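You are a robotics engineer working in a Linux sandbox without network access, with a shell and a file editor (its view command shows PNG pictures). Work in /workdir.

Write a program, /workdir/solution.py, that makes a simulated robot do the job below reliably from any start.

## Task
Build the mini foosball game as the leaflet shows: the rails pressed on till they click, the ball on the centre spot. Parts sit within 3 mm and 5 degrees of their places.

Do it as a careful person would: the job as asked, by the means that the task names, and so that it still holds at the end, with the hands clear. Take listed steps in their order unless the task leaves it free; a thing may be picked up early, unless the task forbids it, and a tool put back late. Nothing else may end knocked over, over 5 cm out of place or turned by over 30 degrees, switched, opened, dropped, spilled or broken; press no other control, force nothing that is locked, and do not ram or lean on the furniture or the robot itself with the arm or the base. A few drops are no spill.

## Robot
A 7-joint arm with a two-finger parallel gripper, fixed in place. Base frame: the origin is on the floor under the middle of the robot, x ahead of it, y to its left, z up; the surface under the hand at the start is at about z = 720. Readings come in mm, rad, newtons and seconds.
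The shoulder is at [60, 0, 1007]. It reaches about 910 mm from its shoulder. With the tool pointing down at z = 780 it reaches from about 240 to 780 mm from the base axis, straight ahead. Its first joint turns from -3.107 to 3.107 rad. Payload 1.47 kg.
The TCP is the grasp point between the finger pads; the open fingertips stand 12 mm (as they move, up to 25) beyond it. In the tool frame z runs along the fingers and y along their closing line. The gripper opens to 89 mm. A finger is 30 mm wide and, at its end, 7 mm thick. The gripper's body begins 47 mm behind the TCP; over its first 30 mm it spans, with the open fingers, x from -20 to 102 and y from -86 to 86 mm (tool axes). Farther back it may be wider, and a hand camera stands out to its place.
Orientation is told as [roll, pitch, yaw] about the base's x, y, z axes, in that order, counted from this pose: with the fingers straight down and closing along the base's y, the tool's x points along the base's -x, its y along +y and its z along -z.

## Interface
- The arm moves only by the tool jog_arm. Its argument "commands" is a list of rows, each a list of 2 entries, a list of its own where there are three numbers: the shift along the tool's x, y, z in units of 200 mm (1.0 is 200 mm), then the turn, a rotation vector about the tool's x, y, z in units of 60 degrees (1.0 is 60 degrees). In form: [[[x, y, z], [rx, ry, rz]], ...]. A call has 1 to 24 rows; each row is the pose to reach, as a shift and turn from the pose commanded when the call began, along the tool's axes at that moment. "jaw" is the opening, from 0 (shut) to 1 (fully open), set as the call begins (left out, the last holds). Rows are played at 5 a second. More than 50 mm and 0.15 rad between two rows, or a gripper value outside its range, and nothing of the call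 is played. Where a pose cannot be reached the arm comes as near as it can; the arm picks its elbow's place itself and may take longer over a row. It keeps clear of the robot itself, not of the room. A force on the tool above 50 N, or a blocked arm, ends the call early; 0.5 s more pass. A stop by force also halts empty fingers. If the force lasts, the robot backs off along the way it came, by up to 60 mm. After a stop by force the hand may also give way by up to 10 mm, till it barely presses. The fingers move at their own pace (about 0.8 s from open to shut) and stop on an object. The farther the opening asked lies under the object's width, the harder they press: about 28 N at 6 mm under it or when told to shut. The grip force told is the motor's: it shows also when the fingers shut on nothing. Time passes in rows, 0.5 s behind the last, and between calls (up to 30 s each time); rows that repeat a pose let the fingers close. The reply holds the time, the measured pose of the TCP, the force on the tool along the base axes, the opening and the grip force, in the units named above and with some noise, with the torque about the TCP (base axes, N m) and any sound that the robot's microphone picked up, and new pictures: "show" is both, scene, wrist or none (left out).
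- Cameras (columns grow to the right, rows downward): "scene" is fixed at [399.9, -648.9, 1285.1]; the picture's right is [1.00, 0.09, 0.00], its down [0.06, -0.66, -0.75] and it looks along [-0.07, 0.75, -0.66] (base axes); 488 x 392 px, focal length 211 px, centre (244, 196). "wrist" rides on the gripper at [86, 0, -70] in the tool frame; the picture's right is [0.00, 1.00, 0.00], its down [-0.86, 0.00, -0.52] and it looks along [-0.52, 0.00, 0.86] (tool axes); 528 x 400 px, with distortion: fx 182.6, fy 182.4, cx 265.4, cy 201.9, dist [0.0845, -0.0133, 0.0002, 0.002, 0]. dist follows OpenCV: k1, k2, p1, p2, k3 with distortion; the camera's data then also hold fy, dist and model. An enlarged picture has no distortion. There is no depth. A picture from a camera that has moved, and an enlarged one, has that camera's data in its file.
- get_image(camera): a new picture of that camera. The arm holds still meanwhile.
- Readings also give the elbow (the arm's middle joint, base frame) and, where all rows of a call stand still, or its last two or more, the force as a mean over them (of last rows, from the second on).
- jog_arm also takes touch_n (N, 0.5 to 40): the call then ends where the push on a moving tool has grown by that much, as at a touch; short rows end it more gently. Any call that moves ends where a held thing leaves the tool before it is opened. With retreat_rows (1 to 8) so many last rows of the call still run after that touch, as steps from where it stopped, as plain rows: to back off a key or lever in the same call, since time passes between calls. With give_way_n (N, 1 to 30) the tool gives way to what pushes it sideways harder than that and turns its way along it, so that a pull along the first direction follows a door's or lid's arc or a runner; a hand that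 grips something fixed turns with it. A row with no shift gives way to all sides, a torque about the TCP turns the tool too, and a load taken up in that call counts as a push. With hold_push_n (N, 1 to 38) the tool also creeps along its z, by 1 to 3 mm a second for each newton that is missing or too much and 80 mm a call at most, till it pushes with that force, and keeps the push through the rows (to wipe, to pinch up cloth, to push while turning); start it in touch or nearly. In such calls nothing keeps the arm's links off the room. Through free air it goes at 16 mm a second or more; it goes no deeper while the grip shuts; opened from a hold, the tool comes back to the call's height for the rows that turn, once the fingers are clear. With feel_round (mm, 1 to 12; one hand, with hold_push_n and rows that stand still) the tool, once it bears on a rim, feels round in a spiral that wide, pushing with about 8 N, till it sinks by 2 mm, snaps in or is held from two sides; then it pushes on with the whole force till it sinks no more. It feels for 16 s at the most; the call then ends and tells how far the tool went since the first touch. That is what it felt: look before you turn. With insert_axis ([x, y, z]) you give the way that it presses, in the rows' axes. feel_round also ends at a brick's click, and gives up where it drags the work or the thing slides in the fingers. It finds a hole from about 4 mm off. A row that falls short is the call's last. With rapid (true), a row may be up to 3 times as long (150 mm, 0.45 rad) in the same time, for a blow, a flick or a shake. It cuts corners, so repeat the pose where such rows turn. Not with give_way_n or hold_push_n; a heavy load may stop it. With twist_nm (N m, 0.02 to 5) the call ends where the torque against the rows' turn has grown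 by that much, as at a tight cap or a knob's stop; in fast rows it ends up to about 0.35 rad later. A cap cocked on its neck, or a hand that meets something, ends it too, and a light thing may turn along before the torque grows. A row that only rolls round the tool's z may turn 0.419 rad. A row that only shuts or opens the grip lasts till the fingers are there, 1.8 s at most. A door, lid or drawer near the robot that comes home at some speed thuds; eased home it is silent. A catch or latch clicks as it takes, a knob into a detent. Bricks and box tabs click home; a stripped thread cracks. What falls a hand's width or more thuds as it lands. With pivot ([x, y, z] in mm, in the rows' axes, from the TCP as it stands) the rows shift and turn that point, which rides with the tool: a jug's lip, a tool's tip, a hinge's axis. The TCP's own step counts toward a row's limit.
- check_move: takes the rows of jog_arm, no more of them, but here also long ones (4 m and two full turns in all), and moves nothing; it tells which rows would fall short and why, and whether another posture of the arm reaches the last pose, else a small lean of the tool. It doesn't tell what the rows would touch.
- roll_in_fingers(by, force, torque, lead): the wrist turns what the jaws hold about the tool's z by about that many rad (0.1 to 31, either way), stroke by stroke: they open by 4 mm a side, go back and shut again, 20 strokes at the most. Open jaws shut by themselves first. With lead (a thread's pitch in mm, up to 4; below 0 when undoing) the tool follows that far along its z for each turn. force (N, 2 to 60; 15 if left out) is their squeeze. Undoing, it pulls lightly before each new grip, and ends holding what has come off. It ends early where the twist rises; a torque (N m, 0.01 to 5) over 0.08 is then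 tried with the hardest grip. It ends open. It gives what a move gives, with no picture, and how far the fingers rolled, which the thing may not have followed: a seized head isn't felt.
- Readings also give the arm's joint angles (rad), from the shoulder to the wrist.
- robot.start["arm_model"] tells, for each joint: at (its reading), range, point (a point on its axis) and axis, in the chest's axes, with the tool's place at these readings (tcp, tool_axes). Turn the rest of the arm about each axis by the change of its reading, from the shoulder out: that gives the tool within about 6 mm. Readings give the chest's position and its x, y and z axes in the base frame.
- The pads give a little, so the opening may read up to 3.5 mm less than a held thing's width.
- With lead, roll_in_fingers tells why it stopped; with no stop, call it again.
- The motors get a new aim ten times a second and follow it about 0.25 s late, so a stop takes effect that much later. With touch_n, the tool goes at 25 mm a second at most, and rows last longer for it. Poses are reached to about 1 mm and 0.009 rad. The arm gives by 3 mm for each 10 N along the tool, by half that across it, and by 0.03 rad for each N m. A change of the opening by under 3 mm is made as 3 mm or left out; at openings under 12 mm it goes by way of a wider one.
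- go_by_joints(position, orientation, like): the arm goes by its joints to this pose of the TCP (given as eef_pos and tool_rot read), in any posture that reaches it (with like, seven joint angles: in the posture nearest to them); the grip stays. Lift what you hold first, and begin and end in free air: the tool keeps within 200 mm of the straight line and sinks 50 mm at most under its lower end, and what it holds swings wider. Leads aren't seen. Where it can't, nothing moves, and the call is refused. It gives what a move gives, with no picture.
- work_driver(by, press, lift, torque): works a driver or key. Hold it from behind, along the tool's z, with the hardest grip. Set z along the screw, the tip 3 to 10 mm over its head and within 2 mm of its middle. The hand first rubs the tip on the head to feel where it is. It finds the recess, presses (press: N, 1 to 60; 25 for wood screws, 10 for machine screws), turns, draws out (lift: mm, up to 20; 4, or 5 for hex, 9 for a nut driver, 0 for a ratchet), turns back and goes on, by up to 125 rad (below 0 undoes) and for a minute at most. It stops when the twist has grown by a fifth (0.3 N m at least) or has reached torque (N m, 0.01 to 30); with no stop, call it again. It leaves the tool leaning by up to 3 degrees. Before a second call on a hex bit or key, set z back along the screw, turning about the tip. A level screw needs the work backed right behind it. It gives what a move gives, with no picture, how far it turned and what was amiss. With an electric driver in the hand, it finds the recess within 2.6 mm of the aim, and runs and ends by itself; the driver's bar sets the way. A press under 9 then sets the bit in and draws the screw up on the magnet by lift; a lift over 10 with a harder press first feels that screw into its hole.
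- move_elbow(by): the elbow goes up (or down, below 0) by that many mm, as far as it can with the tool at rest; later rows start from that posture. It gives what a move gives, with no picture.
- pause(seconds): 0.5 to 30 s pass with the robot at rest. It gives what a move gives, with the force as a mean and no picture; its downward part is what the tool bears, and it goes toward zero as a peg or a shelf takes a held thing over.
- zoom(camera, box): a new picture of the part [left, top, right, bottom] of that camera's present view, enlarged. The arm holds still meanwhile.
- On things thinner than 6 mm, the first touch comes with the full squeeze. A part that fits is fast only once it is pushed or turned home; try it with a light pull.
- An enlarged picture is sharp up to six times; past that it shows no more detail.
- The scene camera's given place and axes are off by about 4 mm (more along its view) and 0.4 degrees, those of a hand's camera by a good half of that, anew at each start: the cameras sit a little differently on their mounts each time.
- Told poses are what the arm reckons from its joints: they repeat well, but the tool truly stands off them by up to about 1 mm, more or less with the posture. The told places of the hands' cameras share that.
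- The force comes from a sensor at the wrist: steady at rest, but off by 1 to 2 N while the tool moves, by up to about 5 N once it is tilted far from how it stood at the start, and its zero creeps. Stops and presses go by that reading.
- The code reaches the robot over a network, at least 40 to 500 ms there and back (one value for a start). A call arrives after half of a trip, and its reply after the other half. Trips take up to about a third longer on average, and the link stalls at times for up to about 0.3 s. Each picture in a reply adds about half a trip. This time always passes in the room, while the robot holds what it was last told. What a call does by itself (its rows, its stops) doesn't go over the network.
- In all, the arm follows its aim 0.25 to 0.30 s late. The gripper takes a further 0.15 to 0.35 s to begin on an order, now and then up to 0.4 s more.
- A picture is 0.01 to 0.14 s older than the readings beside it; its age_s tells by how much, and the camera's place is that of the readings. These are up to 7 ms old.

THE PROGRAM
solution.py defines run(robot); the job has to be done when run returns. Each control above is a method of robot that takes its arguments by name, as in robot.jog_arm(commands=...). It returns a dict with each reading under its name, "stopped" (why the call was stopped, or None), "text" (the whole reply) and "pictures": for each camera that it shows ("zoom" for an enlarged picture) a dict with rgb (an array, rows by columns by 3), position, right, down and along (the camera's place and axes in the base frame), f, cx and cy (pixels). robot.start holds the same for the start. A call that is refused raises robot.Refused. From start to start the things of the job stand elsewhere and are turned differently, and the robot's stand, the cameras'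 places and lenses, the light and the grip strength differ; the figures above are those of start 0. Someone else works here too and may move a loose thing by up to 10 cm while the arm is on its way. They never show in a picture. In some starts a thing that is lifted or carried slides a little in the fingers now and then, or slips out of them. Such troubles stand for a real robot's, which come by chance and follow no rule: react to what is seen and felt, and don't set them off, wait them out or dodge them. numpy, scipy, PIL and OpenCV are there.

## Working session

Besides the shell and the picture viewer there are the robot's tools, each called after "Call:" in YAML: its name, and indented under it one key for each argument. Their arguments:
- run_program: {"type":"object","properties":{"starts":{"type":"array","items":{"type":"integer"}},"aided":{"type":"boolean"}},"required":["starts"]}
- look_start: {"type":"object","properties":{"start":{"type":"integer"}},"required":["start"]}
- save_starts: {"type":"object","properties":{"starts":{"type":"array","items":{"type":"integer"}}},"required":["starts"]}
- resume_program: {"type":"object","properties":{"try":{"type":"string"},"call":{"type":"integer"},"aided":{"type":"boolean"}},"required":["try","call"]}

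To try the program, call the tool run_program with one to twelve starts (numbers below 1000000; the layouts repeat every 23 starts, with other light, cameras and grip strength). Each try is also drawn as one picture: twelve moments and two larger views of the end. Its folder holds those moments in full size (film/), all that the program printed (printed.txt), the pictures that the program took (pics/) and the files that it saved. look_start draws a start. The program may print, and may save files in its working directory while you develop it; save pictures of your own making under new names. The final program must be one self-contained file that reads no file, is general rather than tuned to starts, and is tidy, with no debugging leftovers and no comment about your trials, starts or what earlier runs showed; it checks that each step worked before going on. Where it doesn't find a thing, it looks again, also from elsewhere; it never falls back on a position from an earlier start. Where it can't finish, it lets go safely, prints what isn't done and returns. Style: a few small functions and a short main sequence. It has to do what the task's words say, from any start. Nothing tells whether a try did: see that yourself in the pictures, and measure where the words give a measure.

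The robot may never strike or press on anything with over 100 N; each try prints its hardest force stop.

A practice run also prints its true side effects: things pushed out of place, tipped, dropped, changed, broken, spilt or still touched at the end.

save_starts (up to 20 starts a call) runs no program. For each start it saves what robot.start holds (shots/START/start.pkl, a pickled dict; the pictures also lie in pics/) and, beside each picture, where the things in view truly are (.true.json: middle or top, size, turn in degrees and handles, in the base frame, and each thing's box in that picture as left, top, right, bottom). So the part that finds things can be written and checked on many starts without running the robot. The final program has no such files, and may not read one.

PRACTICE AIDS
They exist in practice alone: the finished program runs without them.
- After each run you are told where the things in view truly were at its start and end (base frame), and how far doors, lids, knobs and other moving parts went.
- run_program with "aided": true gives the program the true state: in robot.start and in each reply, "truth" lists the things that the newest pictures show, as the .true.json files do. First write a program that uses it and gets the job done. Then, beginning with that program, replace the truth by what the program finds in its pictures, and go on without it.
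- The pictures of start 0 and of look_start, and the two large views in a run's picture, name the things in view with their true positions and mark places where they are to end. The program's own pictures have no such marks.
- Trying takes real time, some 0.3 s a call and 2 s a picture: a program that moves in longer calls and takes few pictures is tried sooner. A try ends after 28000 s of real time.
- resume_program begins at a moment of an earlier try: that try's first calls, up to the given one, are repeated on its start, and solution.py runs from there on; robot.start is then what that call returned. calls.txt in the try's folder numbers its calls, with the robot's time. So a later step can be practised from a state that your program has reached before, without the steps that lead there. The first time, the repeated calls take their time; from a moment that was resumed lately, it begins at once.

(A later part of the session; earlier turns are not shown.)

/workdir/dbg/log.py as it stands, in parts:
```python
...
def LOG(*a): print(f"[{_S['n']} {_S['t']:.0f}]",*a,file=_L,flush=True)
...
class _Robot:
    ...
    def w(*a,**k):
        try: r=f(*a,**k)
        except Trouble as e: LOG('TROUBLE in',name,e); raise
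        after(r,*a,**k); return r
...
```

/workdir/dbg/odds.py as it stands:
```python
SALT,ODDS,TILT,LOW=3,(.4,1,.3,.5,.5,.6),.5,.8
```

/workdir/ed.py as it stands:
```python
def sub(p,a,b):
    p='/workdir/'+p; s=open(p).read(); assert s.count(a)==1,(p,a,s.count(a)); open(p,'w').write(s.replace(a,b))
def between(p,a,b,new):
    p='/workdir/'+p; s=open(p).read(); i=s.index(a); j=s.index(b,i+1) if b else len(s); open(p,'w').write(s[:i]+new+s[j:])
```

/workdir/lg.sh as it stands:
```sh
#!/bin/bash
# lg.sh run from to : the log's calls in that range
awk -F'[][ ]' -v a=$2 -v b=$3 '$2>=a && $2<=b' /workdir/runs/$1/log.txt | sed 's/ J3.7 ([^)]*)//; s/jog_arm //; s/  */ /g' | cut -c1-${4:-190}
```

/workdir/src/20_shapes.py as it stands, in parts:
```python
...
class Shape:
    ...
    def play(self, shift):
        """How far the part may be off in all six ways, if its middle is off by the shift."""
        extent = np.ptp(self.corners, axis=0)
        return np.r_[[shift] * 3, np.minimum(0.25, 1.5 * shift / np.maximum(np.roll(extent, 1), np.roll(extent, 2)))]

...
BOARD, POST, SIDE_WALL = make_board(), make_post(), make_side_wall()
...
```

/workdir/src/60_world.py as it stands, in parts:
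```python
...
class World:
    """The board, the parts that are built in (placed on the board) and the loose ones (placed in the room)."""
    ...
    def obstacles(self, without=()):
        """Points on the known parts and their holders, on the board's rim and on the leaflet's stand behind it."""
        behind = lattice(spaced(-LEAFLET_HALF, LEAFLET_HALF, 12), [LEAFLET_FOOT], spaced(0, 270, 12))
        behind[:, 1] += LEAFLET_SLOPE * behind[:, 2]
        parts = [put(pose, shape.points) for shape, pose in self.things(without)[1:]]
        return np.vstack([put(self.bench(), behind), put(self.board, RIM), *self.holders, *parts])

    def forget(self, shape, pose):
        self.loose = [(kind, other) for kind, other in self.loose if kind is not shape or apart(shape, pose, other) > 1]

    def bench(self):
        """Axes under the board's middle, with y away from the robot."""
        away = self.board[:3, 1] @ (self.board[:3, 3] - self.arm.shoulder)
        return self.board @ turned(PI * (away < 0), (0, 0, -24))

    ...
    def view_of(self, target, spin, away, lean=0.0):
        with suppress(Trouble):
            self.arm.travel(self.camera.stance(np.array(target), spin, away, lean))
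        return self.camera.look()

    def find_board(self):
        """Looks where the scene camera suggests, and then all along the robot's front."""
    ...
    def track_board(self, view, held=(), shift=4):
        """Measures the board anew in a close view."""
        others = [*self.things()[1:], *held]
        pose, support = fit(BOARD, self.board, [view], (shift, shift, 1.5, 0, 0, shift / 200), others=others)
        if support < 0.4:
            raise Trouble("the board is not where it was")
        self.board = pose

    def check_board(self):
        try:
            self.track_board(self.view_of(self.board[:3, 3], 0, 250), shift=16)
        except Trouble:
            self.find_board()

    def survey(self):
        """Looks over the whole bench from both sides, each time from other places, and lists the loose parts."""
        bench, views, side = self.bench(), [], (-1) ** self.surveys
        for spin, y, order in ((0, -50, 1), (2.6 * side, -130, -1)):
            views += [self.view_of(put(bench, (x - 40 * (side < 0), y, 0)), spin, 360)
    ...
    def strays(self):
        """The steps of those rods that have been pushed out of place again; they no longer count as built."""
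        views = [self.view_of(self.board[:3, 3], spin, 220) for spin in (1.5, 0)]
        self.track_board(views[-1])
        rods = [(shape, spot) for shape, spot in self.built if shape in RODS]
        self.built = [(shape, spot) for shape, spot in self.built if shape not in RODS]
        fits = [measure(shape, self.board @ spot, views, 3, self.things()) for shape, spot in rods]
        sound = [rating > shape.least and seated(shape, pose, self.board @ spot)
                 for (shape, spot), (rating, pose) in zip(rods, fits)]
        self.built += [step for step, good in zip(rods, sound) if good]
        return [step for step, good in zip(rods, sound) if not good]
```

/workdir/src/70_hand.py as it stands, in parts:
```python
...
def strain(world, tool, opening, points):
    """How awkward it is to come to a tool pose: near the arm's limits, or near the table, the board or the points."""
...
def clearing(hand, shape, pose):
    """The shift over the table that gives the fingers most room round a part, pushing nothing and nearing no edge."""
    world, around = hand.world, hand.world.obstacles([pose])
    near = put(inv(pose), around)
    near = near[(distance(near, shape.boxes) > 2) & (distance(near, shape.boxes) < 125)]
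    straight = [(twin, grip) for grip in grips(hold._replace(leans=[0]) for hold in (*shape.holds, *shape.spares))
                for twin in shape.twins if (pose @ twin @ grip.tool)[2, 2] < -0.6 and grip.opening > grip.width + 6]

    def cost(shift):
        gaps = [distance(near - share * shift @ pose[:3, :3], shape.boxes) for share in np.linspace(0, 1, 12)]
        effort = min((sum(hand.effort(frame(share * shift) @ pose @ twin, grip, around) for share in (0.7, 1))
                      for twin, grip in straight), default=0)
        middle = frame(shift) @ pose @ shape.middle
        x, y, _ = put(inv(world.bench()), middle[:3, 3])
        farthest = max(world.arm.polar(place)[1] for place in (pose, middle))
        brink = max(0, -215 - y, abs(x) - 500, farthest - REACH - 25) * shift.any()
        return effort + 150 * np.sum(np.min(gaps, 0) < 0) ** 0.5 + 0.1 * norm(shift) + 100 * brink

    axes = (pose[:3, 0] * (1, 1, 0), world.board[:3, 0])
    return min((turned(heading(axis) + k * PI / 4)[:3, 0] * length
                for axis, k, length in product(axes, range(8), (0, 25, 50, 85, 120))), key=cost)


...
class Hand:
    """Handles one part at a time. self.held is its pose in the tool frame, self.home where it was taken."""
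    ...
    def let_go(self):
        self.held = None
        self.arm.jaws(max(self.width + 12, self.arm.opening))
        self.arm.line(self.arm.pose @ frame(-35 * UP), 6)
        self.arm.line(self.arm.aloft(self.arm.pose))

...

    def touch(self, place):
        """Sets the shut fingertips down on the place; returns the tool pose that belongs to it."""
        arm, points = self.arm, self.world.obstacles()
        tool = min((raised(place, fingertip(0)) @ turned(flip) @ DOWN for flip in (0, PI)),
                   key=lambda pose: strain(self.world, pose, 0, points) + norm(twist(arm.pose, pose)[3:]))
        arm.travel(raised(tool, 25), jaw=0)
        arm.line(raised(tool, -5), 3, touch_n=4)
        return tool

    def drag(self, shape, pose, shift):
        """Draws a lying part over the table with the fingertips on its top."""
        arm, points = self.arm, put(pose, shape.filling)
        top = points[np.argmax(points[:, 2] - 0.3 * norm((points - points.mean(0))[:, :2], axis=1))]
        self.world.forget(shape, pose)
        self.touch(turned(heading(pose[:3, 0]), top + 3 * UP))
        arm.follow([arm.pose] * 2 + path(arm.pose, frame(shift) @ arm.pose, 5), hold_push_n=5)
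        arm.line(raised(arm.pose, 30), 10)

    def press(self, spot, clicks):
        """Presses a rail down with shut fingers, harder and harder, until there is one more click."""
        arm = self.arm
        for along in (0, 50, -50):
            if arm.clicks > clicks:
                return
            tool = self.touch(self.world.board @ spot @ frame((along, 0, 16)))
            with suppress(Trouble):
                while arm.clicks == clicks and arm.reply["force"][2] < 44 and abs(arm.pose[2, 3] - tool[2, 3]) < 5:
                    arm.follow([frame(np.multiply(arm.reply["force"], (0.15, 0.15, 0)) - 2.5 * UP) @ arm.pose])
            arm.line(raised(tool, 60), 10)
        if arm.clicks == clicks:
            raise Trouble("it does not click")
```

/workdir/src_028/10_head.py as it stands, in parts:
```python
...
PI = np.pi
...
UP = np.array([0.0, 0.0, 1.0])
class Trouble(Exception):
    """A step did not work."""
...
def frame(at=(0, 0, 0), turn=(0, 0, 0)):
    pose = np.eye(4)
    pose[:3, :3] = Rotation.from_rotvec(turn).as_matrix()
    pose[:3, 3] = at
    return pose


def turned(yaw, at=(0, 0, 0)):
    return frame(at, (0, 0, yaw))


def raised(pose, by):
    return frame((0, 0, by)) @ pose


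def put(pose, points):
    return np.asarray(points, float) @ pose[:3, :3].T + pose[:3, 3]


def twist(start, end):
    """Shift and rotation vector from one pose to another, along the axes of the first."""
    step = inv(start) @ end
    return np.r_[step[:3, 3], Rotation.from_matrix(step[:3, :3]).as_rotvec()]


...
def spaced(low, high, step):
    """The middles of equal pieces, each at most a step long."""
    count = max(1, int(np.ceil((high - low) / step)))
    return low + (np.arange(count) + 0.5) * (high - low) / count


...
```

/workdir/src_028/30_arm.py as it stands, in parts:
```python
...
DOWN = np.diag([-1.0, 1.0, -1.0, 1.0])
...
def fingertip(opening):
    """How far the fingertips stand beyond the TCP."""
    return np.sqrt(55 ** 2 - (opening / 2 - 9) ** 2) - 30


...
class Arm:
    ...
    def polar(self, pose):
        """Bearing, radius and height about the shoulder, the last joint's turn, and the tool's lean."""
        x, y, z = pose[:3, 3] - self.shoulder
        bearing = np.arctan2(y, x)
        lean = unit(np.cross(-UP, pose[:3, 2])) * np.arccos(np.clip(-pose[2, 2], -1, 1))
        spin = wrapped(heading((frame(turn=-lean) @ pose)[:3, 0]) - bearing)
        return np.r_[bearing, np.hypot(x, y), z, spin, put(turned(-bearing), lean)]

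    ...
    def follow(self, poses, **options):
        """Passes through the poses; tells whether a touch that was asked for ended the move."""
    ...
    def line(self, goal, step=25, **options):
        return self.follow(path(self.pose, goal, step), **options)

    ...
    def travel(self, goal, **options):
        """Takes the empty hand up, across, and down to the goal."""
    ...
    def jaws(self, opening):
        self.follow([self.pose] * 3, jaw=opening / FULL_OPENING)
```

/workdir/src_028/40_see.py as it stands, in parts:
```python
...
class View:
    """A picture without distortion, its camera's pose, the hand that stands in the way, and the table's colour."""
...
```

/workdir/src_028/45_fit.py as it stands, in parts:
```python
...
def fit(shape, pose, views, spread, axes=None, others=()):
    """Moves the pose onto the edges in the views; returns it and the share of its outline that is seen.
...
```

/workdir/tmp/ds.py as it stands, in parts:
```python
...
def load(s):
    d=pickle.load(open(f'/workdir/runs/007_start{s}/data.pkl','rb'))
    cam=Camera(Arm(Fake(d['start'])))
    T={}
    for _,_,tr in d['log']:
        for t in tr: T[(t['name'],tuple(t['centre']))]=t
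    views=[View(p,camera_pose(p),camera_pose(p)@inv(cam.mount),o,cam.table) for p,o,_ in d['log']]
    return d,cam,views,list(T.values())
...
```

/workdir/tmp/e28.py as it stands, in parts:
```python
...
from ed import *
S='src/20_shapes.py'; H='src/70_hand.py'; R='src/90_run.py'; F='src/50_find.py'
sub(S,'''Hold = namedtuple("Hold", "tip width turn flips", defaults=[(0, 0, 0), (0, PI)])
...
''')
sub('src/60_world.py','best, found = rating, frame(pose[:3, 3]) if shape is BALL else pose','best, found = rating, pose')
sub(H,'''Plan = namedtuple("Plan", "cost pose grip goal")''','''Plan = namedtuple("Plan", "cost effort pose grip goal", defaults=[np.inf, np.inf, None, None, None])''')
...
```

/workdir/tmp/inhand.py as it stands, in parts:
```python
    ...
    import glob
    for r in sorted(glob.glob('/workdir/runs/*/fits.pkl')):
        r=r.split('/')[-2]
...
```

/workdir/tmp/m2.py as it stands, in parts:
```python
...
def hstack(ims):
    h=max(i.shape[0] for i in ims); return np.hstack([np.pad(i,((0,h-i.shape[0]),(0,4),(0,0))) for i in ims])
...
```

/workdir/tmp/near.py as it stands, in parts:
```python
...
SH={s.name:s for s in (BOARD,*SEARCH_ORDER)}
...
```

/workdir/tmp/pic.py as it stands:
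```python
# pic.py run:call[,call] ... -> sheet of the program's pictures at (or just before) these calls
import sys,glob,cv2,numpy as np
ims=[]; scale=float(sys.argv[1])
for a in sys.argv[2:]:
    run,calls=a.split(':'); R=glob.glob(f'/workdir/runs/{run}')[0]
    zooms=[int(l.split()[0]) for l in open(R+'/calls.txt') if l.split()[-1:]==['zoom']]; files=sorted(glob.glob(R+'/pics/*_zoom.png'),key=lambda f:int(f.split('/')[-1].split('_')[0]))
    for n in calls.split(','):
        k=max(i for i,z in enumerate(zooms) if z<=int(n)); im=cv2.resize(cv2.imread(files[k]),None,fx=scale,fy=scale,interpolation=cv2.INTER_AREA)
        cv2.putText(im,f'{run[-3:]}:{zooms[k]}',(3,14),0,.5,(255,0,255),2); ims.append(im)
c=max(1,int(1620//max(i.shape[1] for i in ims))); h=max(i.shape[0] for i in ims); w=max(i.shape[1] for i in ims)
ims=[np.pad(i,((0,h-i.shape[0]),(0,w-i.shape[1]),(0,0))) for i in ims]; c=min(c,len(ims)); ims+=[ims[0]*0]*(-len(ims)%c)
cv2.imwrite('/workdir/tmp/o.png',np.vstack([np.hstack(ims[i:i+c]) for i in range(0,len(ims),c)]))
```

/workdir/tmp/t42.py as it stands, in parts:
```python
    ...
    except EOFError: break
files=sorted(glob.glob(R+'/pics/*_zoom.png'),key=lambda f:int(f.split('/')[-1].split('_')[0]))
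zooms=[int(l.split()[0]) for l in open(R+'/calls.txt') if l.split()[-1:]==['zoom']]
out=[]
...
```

```bash
cd /workdir && python3 tmp/pic.py 1.0 028_start140:139,141,143,169,171,173 && ./lg.sh 028_start140 143 148 175 | grep -v 'fit\|measure' | tail -12;  ./lg.sh 028_start139 262 271 175 | grep -v 'fit\|measure' | tail -12
```

```text
[143 341] PLAN corner post 0 (512.5 160.0 744.0) up (0.00 0.00 1.00) grip (0.0 0.0 76.9) 36 lean 0 0 spin -1.94 -1.64 to (147 -87 8) (0 0 1)
[143 341] PLAN corner post 0 (512.5 160.0 744.0) up (0.00 0.00 1.00) grip (0.0 0.0 76.9) 36 lean 0 0 spin 1.99 1.5 to (147 -87 8) (0 0 1)
[143 341] PLAN corner post 547 (511.2 118.0 756.0) up (-1.00 -0.00 0.00) grip (-9.8 0.0 81.0) 36 lean 49 41 spin -2.01 -0.07 to (147 -87 8) (0 0 1)
[143 341] PLAN corner post 546 (513.7 202.0 756.0) up (-1.00 -0.00 0.00) grip (-9.8 0.0 81.0) 36 lean 49 41 spin 1.28 1.47 to (147 -87 8) (0 0 1)
[143 341] PLAN corner post none
[143 341] CLEARING corner post (118 -24 0)
[144 356] . 24 {'jaw': 0} (333.1 257.3 881.8) (0.1 -0.4 -124.2) F (0.3 -0.3 -0.1) T (0.04 0.04 0.00) w 0.0 
[145 359] . 8 {'jaw': 0} (339.9 256.0 882.3) (-0.1 0.2 -147.8) F (0.2 -0.3 -0.2) T (0.04 0.03 0.00) w 0.0 
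[146 363] . 4 {'touch_n': 5} (340.5 255.7 803.9) (0.0 0.1 -148.2) F (0.3 0.1 0.7) T (0.02 0.04 0.01) w 0.0 stopped in row 4: TOUCH
[146 363] TROUBLE in drag the hand met something
[147 365] . 3 {'jaw': 0.4} (339.3 255.3 803.9) (0.0 0.1 -148.3) F (0.1 -0.3 1.1) T (-0.02 0.06 0.00) w 36.0 
[148 367] . 6 (339.5 255.0 838.8) (0.0 0.1 -148.2) F (0.2 -0.2 -0.2) T (0.02 0.02 0.01) w 36.0 
[262 642] . 2 (380.6 410.4 882.7) (0.1 0.4 139.2) F (-0.2 0.4 0.3) T (-0.07 -0.06 0.02) w 18.1 
[263 647] . 24 (425.5 478.0 923.5) (0.0 -0.1 -127.6) F (-0.2 0.1 0.3) T (-0.03 -0.05 0.02) w 18.1 
[264 647] PLAN side wall 3 (564.2 297.9 724.0) up (0.00 0.00 1.00) grip (7.4 0.0 61.0) 18 lean 10 10 spin 0.26 1.52 to (0 87 24) (0 0 1)
[265 652] . 13 {'jaw': 0.2} (558.5 290.8 882.1) (-0.2 10.4 -134.4) F (-0.2 0.1 0.2) T (-0.03 -0.04 0.00) w 18.1 
[267 655] . 3 {'touch_n': 5} (562.5 295.4 828.3) (-0.2 10.4 -134.4) F (-0.2 0.2 0.1) T (-0.04 -0.03 0.00) w 18.1 
[269 658] . 10 {'touch_n': 5} (565.3 298.8 808.4) (0.3 10.5 -134.4) F (-0.5 -0.2 0.4) T (0.00 -0.08 0.01) w 18.1 stopped in row 7: TOUCH
[269 658] TROUBLE in grasp the hand met something
[270 660] . 3 {'jaw': 0.2} (565.5 299.5 809.1) (0.3 10.6 -134.3) F (-0.2 0.1 0.2) T (-0.03 -0.06 0.01) w 18.1 
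[271 662] . 6 (560.6 294.8 844.3) (0.3 10.7 -134.3) F (-0.2 0.0 0.2) T (-0.01 -0.05 0.00) w 18.1 
```

View /workdir/tmp/o.png

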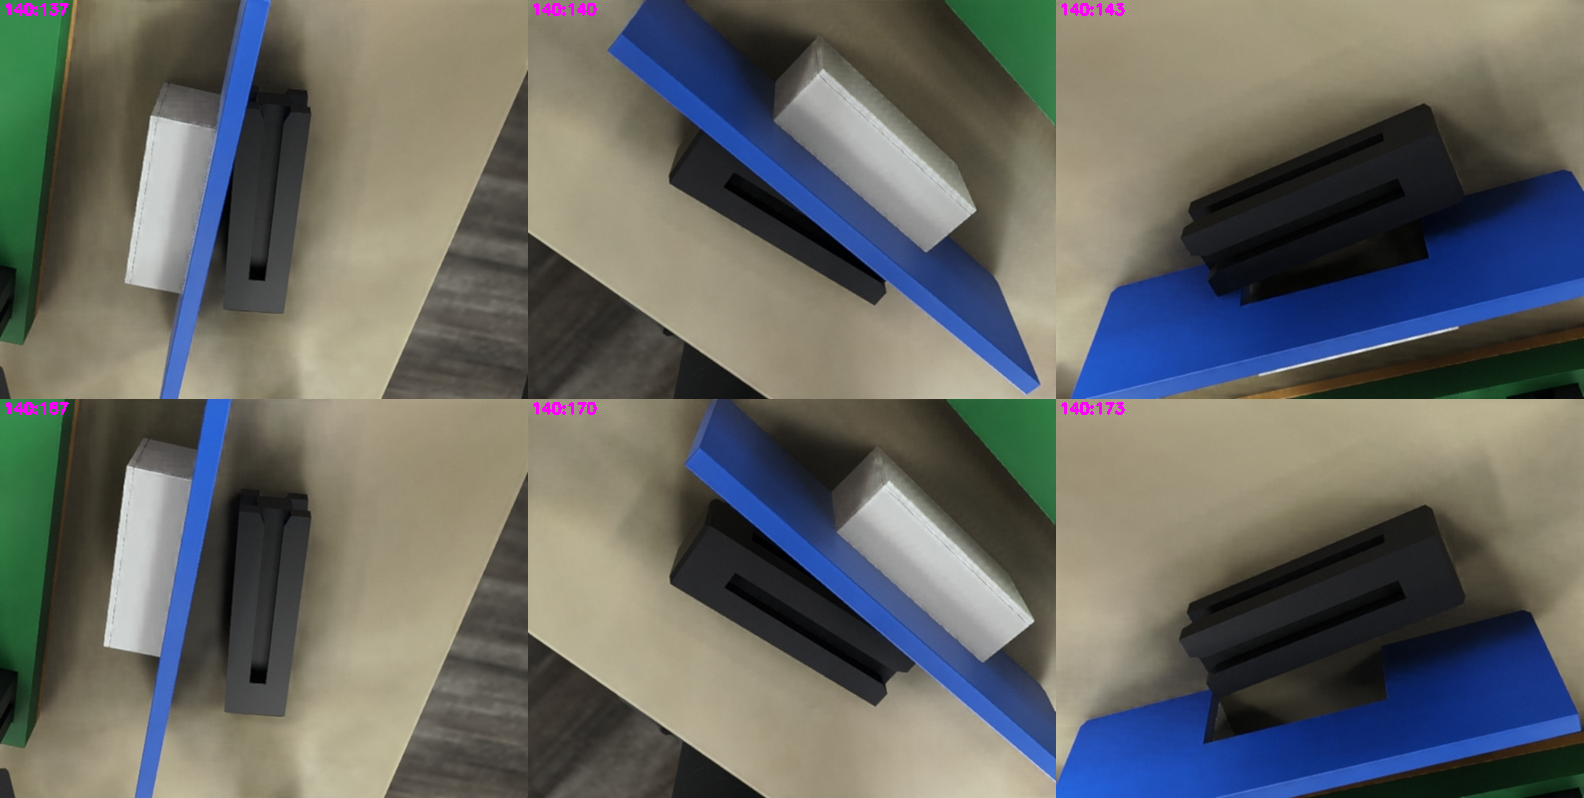

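```bash
cd /workdir && ./lg.sh 028_start139 240 300 175 | grep 'fit side\|measure side\|IDENT\|TRUE\|DRAW\|PLAN side\|touch_n.: 30' | tail -22; python3 - <<'E'
import cv2,numpy as np
ims=[cv2.imread(f'/workdir/runs/028_start139/v0{n}.jpg') for n in (266,268)]
cv2.imwrite('/workdir/tmp/o.png',np.hstack(ims))
E
```

```text
[253 615] PLAN side wall 0 (413.5 469.1 744.3) up (0.00 0.00 1.00) grip (10.0 0.0 58.7) 18 lean 0 0 spin -1.61 -1.61 to (3 -153 24) (0 0 1)
[259 636] . 17 {'touch_n': 30} (384.1 414.5 807.6) (-1.5 0.3 139.2) F (5.7 7.3 0.8) T (0.42 -0.37 -0.02) w 6.1 
[264 647] PLAN side wall 3 (564.2 297.9 724.0) up (0.00 0.00 1.00) grip (7.4 0.0 61.0) 18 lean 10 10 spin 0.26 1.52 to (0 87 24) (0 0 1)
[266 652] fit side wall 1 (-2.06 -0.78 0.00)(0.00 0.00 -0.11) 0.43
[266 652] measure side wall 0.14 (563.3 295.9 724.0) (0.00 0.00 1.00)
[268 655] fit side wall 1 (0.19 0.95 0.00)(0.00 0.00 0.53) 0.43
[268 655] measure side wall 0.15 (562.8 296.7 724.0) (0.00 0.00 1.00)
[296 734] fit side wall 3 (0.21 -0.24 0.32)(0.26 -0.28 -0.06) 0.62
[296 734] measure side wall 0.35 (562.6 296.2 723.8) (-0.00 -0.02 1.00)
[296 734] fit side wall 3 (-0.00 0.00 -0.00)(0.00 -0.00 -0.00) 0.62
[296 734] measure side wall 0.35 (562.6 296.2 723.8) (-0.00 -0.02 1.00)
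[296 734] IDENTIFY side wall 3 (562.6 296.2 723.8)(-0.00 -0.02 1.00)
[296 734] TRUE (563 294 754)y45t0 (380 422 774)y139t0
[296 734] PLAN side wall 4 (562.6 296.2 723.8) up (0.00 0.02 1.00) grip (77.4 0.0 61.0) 18 lean 10 10 spin 0.24 -1.5 to (0 87 24) (0 0 1)
```

View /workdir/tmp/o.png

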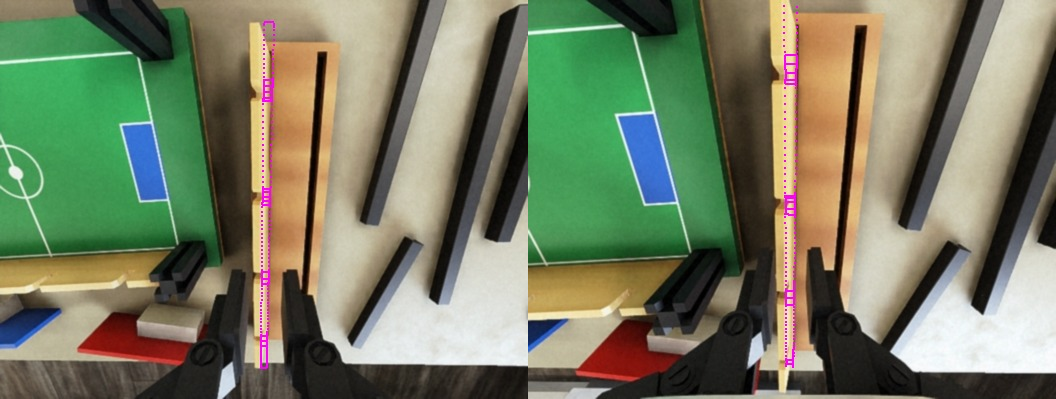

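```bash
cd /workdir/tmp && cat inhand.py | head -30; cat > t45.py <<'E'
from near import *
import glob
def fits(R):
    f=open(R+'/fits.pkl','rb')
    while True:
        try: yield pickle.load(f)
        except Exception: return
for R in sorted(glob.glob('/workdir/runs/02[678]_*')):
    files=sorted(glob.glob(R+'/pics/*_zoom.png'),key=lambda f:int(f.split('/')[-1].split('_')[0]))
    zooms=[int(l.split()[0]) for l in open(R+'/calls.txt') if l.split()[-1:]==['zoom']]; out=[]
    for d in fits(R):
        sp=np.array(d['spread'])
        if d['shape']!='side wall' or len(d['views'])!=1 or sp[2]!=0 or d['n'] not in zooms or zooms.index(d['n'])>=len(files): continue
        v=View.__new__(View); v.rgb=cv2.GaussianBlur(cv2.imread(files[zooms.index(d['n'])])[...,::-1].astype('f4'),(0,0),.7); v.focal,v.centre,v.pose,v.hand,v.opening=d['views'][0]
        oth=[(SH[n],p) for n,p in d['others']]
        p0=d['got'][0]; p,s=fit(SIDE_WALL,d['pose'],[v],SIDE_WALL.play(sp[0])*(1,1,0,1,0,1),d['axes'],oth)
        top=put(inv(p0)@p,(0,0,60))
        out.append(f"{np.degrees(np.arcsin(p[2,1])):.0f}/{top[1]:.1f}/{100*(s-d['got'][1]):.0f}")
    print(R[-12:],' '.join(out))
E
python3 t45.py
```

```text
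from rf import *
def cases(runs,names=None):
    out=[]
    for run in runs:
        E=fits(run); last=None; fresh=False; seen=set()
        for e in E:
            if e['shape']=='board': continue
            inh=e['axes'] is not None and e['spread'][3]<0.01 and e['spread'][2]>0
            if not inh: fresh=True; continue
            if fresh: nominal=inv(e['views'][0][3])@e['pose']; first=True
            if e['n'] not in seen and (names is None or any(n in e['shape'] for n in names)):
                out.append(dict(run=run,n=e['n'],shape=e['shape'],nominal=nominal,tool=e['views'][0][3],e=e,first=fresh))
            seen.add(e['n']); fresh=False
    return out
if __name__=='__main__':
    import glob
    for r in sorted(glob.glob('/workdir/runs/*/fits.pkl')):
        r=r.split('/')[-2]
        try: C=cases([r]); print(r,len(C),sum('rail' in c['shape'] for c in C))
        except Exception as x: print(r,x)
026_start120 1/-0.0/4 0/-0.0/0 1/-0.0/5 1/-0.0/0 1/-0.0/1 0/-0.0/0
026_start121 0/-0.0/0 1/-0.0/0 -0/-0.0/0 0/-0.0/-0
026_start122 1/-0.0/4 1/-0.0/5 -0/-0.0/-0 1/-0.0/0 -0/0.0/-0 0/0.0/0
026_start123 0/-0.0/-0 0/-0.0/0 -1/0.0/0 0/-0.0/0
026_start124 0/-0.0/-0 0/0.0/-0 0/-0.0/0 0/-0.0/-0
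026_start125 
026_start126 1/-0.1/3 1/-0.0/4 0/-0.0/0 0/-0.0/2
026_start127 -1/0.0/3 -1/0.0/2 -0/0.0/2 0/-0.0/-0
027_start128 0/-0.0/0 0/0.0/-0
027_start129 1/-0.0/5 0/-0.0/0 0/-0.0/0 0/-0.0/0
027_start130 -0/0.0/0 -1/0.0/2 -0/0.0/-0 -0/0.0/1
027_start131 0/-0.0/1 1/-0.0/5 0/-0.0/0 0/-0.0/0
027_start132 -1/0.0/2 0/-0.0/0 -6/0.3/-6 -1/0.1/-1 -7/0.1/9 -4/0.0/-3
027_start133 1/-0.0/0 0/-0.0/0 0/-0.0/0 0/-0.0/-0
027_start134 0/-0.0/0 -0/0.0/0 0/-0.0/0 0/-0.0/0
027_start142 0/-0.0/0 0/-0.0/0 1/-0.0/2 0/-0.0/0
028_start135 1/-0.0/0 1/-0.0/0 1/-0.0/4 0/-0.0/0
028_start136 1/-0.0/0 0/-0.0/-0 -1/0.0/1 -0/0.0/-0
028_start137 2/-0.0/6 1/-0.0/5 -2/-8.1/-5 -8/0.1/7
028_start138 1/-0.1/4 1/0.0/1 1/-0.0/5 0/0.0/-0
028_start139 -0/0.0/1 0/-0.0/0 -1/0.0/4 -5/0.2/-1
028_start140 1/-0.0/5 1/-0.1/6 1/-0.0/4 0/-0.0/0
028_start141 0/-0.0/0 1/-0.0/0 0/-0.0/0 0/-0.0/0
028_start153 1/-0.0/5 0/-0.0/0 -0/0.0/-0 0/-0.0/-0
```

```bash
cd /workdir && python3 - <<'E'
from ed import *
H='src/70_hand.py'; W='src/60_world.py'
between(H,'    def touch(self','        arm.follow([arm.pose] * 2 + path','''    def touch(self, places):
        """Sets the shut fingertips down on the roomiest of the places; returns the tool pose that belongs to it."""
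        arm, points = self.arm, self.world.obstacles()
        tool = min((raised(place, fingertip(0)) @ turned(flip) @ DOWN for place in places for flip in (0, PI)),
                   key=lambda pose: strain(self.world, pose, 0, points) + norm(twist(arm.pose, pose)[3:]))
        arm.travel(raised(tool, 25), jaw=0)
        arm.line(raised(tool, -5), 3, touch_n=4)
        return tool

    def drag(self, shape, pose, shift):
        """Draws a lying part over the table with the fingertips on its top."""
        arm, points = self.arm, put(pose, shape.filling)
        tops = points[np.argsort(0.3 * norm((points - points.mean(0))[:, :2], axis=1) - points[:, 2])[:6]]
        self.world.forget(shape, pose)
        self.touch([turned(yaw, top + 3 * UP) for top in tops for yaw in spaced(0, PI, 0.2)])
''')
sub(H,'tool = self.touch(self.world.board @ spot @ frame((along, 0, 16)))','tool = self.touch([self.world.board @ spot @ frame((along, 0, 16))])')
sub(H,'''        self.arm.jaws(max(self.width + 12, self.arm.opening))
''','''        if self.arm.opening > 1.5:
            self.arm.jaws(max(self.width + 12, self.arm.opening))
''')
sub(H,'''    axes = (pose[:3, 0] * (1, 1, 0), world.board[:3, 0])
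''','''    axes = (pose[:3, np.ptp(shape.corners, axis=0).argmax()], world.board[:3, 0])
''')
sub(W,'''    def check_board(self):
        try:
            self.track_board(self.view_of(self.board[:3, 3], 0, 250), shift=16)
        except Trouble:
            self.find_board()
''','''    def check_board(self):
        """Measures the board from above, after finding it anew if it has been moved; returns that view."""
        for _ in range(3):
            view = self.view_of(self.board[:3, 3], 0, 230)
            with suppress(Trouble):
                self.track_board(view, shift=16)
                return view
            self.find_board()
        raise Trouble("the board was not seen well enough")
''')
sub(W,'''        views = [self.view_of(self.board[:3, 3], spin, 220) for spin in (1.5, 0)]
        self.track_board(views[-1])
''','''        views = [self.check_board(), self.view_of(self.board[:3, 3], 1.5, 220)]
''')
E
./build.sh; grep -h 'fit board' runs/028_*/log.txt | awk '{print $NF}' | sort -n | awk '{a[NR]=$1} END{print NR, a[1],a[2],a[3],a[5],a[8],a[12],a[20],a[30],a[50],a[int(NR/2)]}'; grep -h -B3 -A1 'STRAYS' runs/028_*/log.txt | grep measure | awk '{print $7}' | sort -n | head -5 | tr '\n' ' '; grep -n 'fit board' runs/028_start1{35,53,40}/log.txt | awk '$NF<0.6' | cut -c1-120
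```

```text
598 0.07 0.1 0.11 0.13 0.18 0.34 0.5 0.63 0.75 0.88
0.35 0.36 0.37 0.38 0.39 runs/028_start135/log.txt:702:[610 1261]   fit board 1 (1.23 0.66 0.28)(0.00 0.00 -1.42) 0.15
runs/028_start135/log.txt:713:[619 1286]   fit board 1 (-14.66 6.49 0.43)(0.00 0.00 -5.09) 0.35
runs/028_start135/log.txt:715:[622 1289]   fit board 1 (-0.92 1.16 0.00)(0.00 0.00 0.29) 0.5
runs/028_start153/log.txt:619:[538 1027]   fit board 1 (-0.13 9.02 -0.39)(0.00 0.00 -1.85) 0.28
runs/028_start140/log.txt:5:[6 11]   fit board 1 (-1.71 0.48 0.00)(0.00 0.00 0.13) 0.55
runs/028_start140/log.txt:12:[8 16]   fit board 1 (-0.14 1.43 0.00)(0.00 0.00 0.60) 0.34
runs/028_start140/log.txt:15:[10 21]   fit board 1 (-2.07 2.22 0.00)(0.00 0.00 -0.12) 0.43
runs/028_start140/log.txt:18:[12 26]   fit board 1 (-2.09 6.15 0.00)(0.00 0.00 1.05) 0.41
runs/028_start140/log.txt:22:[15 36]   fit board 1 (0.14 0.95 0.00)(0.00 0.00 -0.74) 0.46
runs/028_start140/log.txt:25:[17 41]   fit board 1 (-3.44 3.26 0.00)(0.00 0.00 -0.00) 0.41
runs/028_start140/log.txt:751:[611 1304]   fit board 1 (-0.92 3.56 0.23)(0.00 0.00 -0.41) 0.11
runs/028_start140/log.txt:761:[619 1327]   fit board 1 (2.76 6.24 -0.31)(0.00 0.00 -5.19) 0.18
runs/028_start140/log.txt:763:[622 1331]   fit board 1 (2.19 -1.49 0.00)(0.00 0.00 -0.42) 0.47
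```

```bash
cd /workdir && for d in runs/02[3-8]_*; do [ -f $d/log.txt ] && awk -v r=$(basename $d) '/CAL/{c=1} c&&/fit board/&&$NF<0.7{printf "%s:%s:%s ", substr(r,10), substr($1,2), $NF}' $d/log.txt; done; echo
```

```text
27:78:0.69 27:80:0.65 27:198:0.69 27:439:0.66 107:74:0.66 107:76:0.65 107:622:0.65 107:636:0.65 107:638:0.65 112:202:0.64 112:234:0.64 118:76:0.69 118:100:0.64 118:102:0.69 118:140:0.69 118:631:0.69 118:642:0.66 118:644:0.67 119:154:0.67 119:156:0.67 119:190:0.68 119:192:0.67 120:105:0.69 135:610:0.15 135:619:0.35 135:622:0.5 136:177:0.1 136:185:0.31 137:214:0.18 137:224:0.13 137:227:0.61 138:443:0.15 138:446:0.53 139:113:0.07 139:124:0.13 140:611:0.11 140:619:0.18 140:622:0.47 153:538:0.28 153:541:0.6 
```

```bash
cd /workdir && python3 - <<'E'
from ed import *
sub('src/60_world.py','''        if support < 0.4:
            raise Trouble("the board is not''','''        if support < 0.5:
            raise Trouble("the board is not''')
E
cat > dbg/knock.py <<'E'


# ======== practice only: knock a rod out of place after the first rail is on
_strays=World.strays
_K={}
def _knocking(w):
    k=len(w.built)
    if not _K:
        r=_K['rng']=np.random.default_rng(int(w.arm.robot.start['pictures']['scene']['rgb'].astype(int).sum())+1); _K['todo']={13:r.random()<KNOCK[0],int(r.choice([14,15,16])):r.random()<KNOCK[1]}
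    if _K['todo'].pop(k,False):
        r=_K['rng']; h=Hand(w); x=r.choice([-105,35]); B=w.bench(); LOG('WILL KNOCK',k,x)
        with suppress(Trouble):
            tool=raised(B@turned(PI/2,(x,-148,75)),fingertip(0))@DOWN
            tool=min((tool,tool@turned(PI)),key=lambda p:abs(w.arm.polar(p)[3]))
            w.arm.travel(raised(tool,15),jaw=0)
            if k==13:
                w.arm.line(raised(tool,-9),2,touch_n=12); w.arm.line(frame(B[:3,0]*r.choice([-6,6]))@w.arm.pose,2,touch_n=5)
            else:
                t=frame(B[:3,1]*-30)@raised(tool,-10); w.arm.line(raised(t,25),10); w.arm.line(t,5,touch_n=5); w.arm.line(frame(B[:3,1]*r.uniform(8,16))@t,2,touch_n=5)
            w.arm.line(raised(w.arm.pose,50),5)
    return _strays(w)
World.strays=_knocking
KNOCK=(.7,.6)
E
echo "SALT,ODDS,TILT,LOW=4,(.7,.4,.4,.5,1,.3),.6,.55" > dbg/odds.py; ./build.sh dbg/log.py dbg/drop.py dbg/odds.py dbg/knock.py; cp -r src src_029
```

```text
(no output)
```

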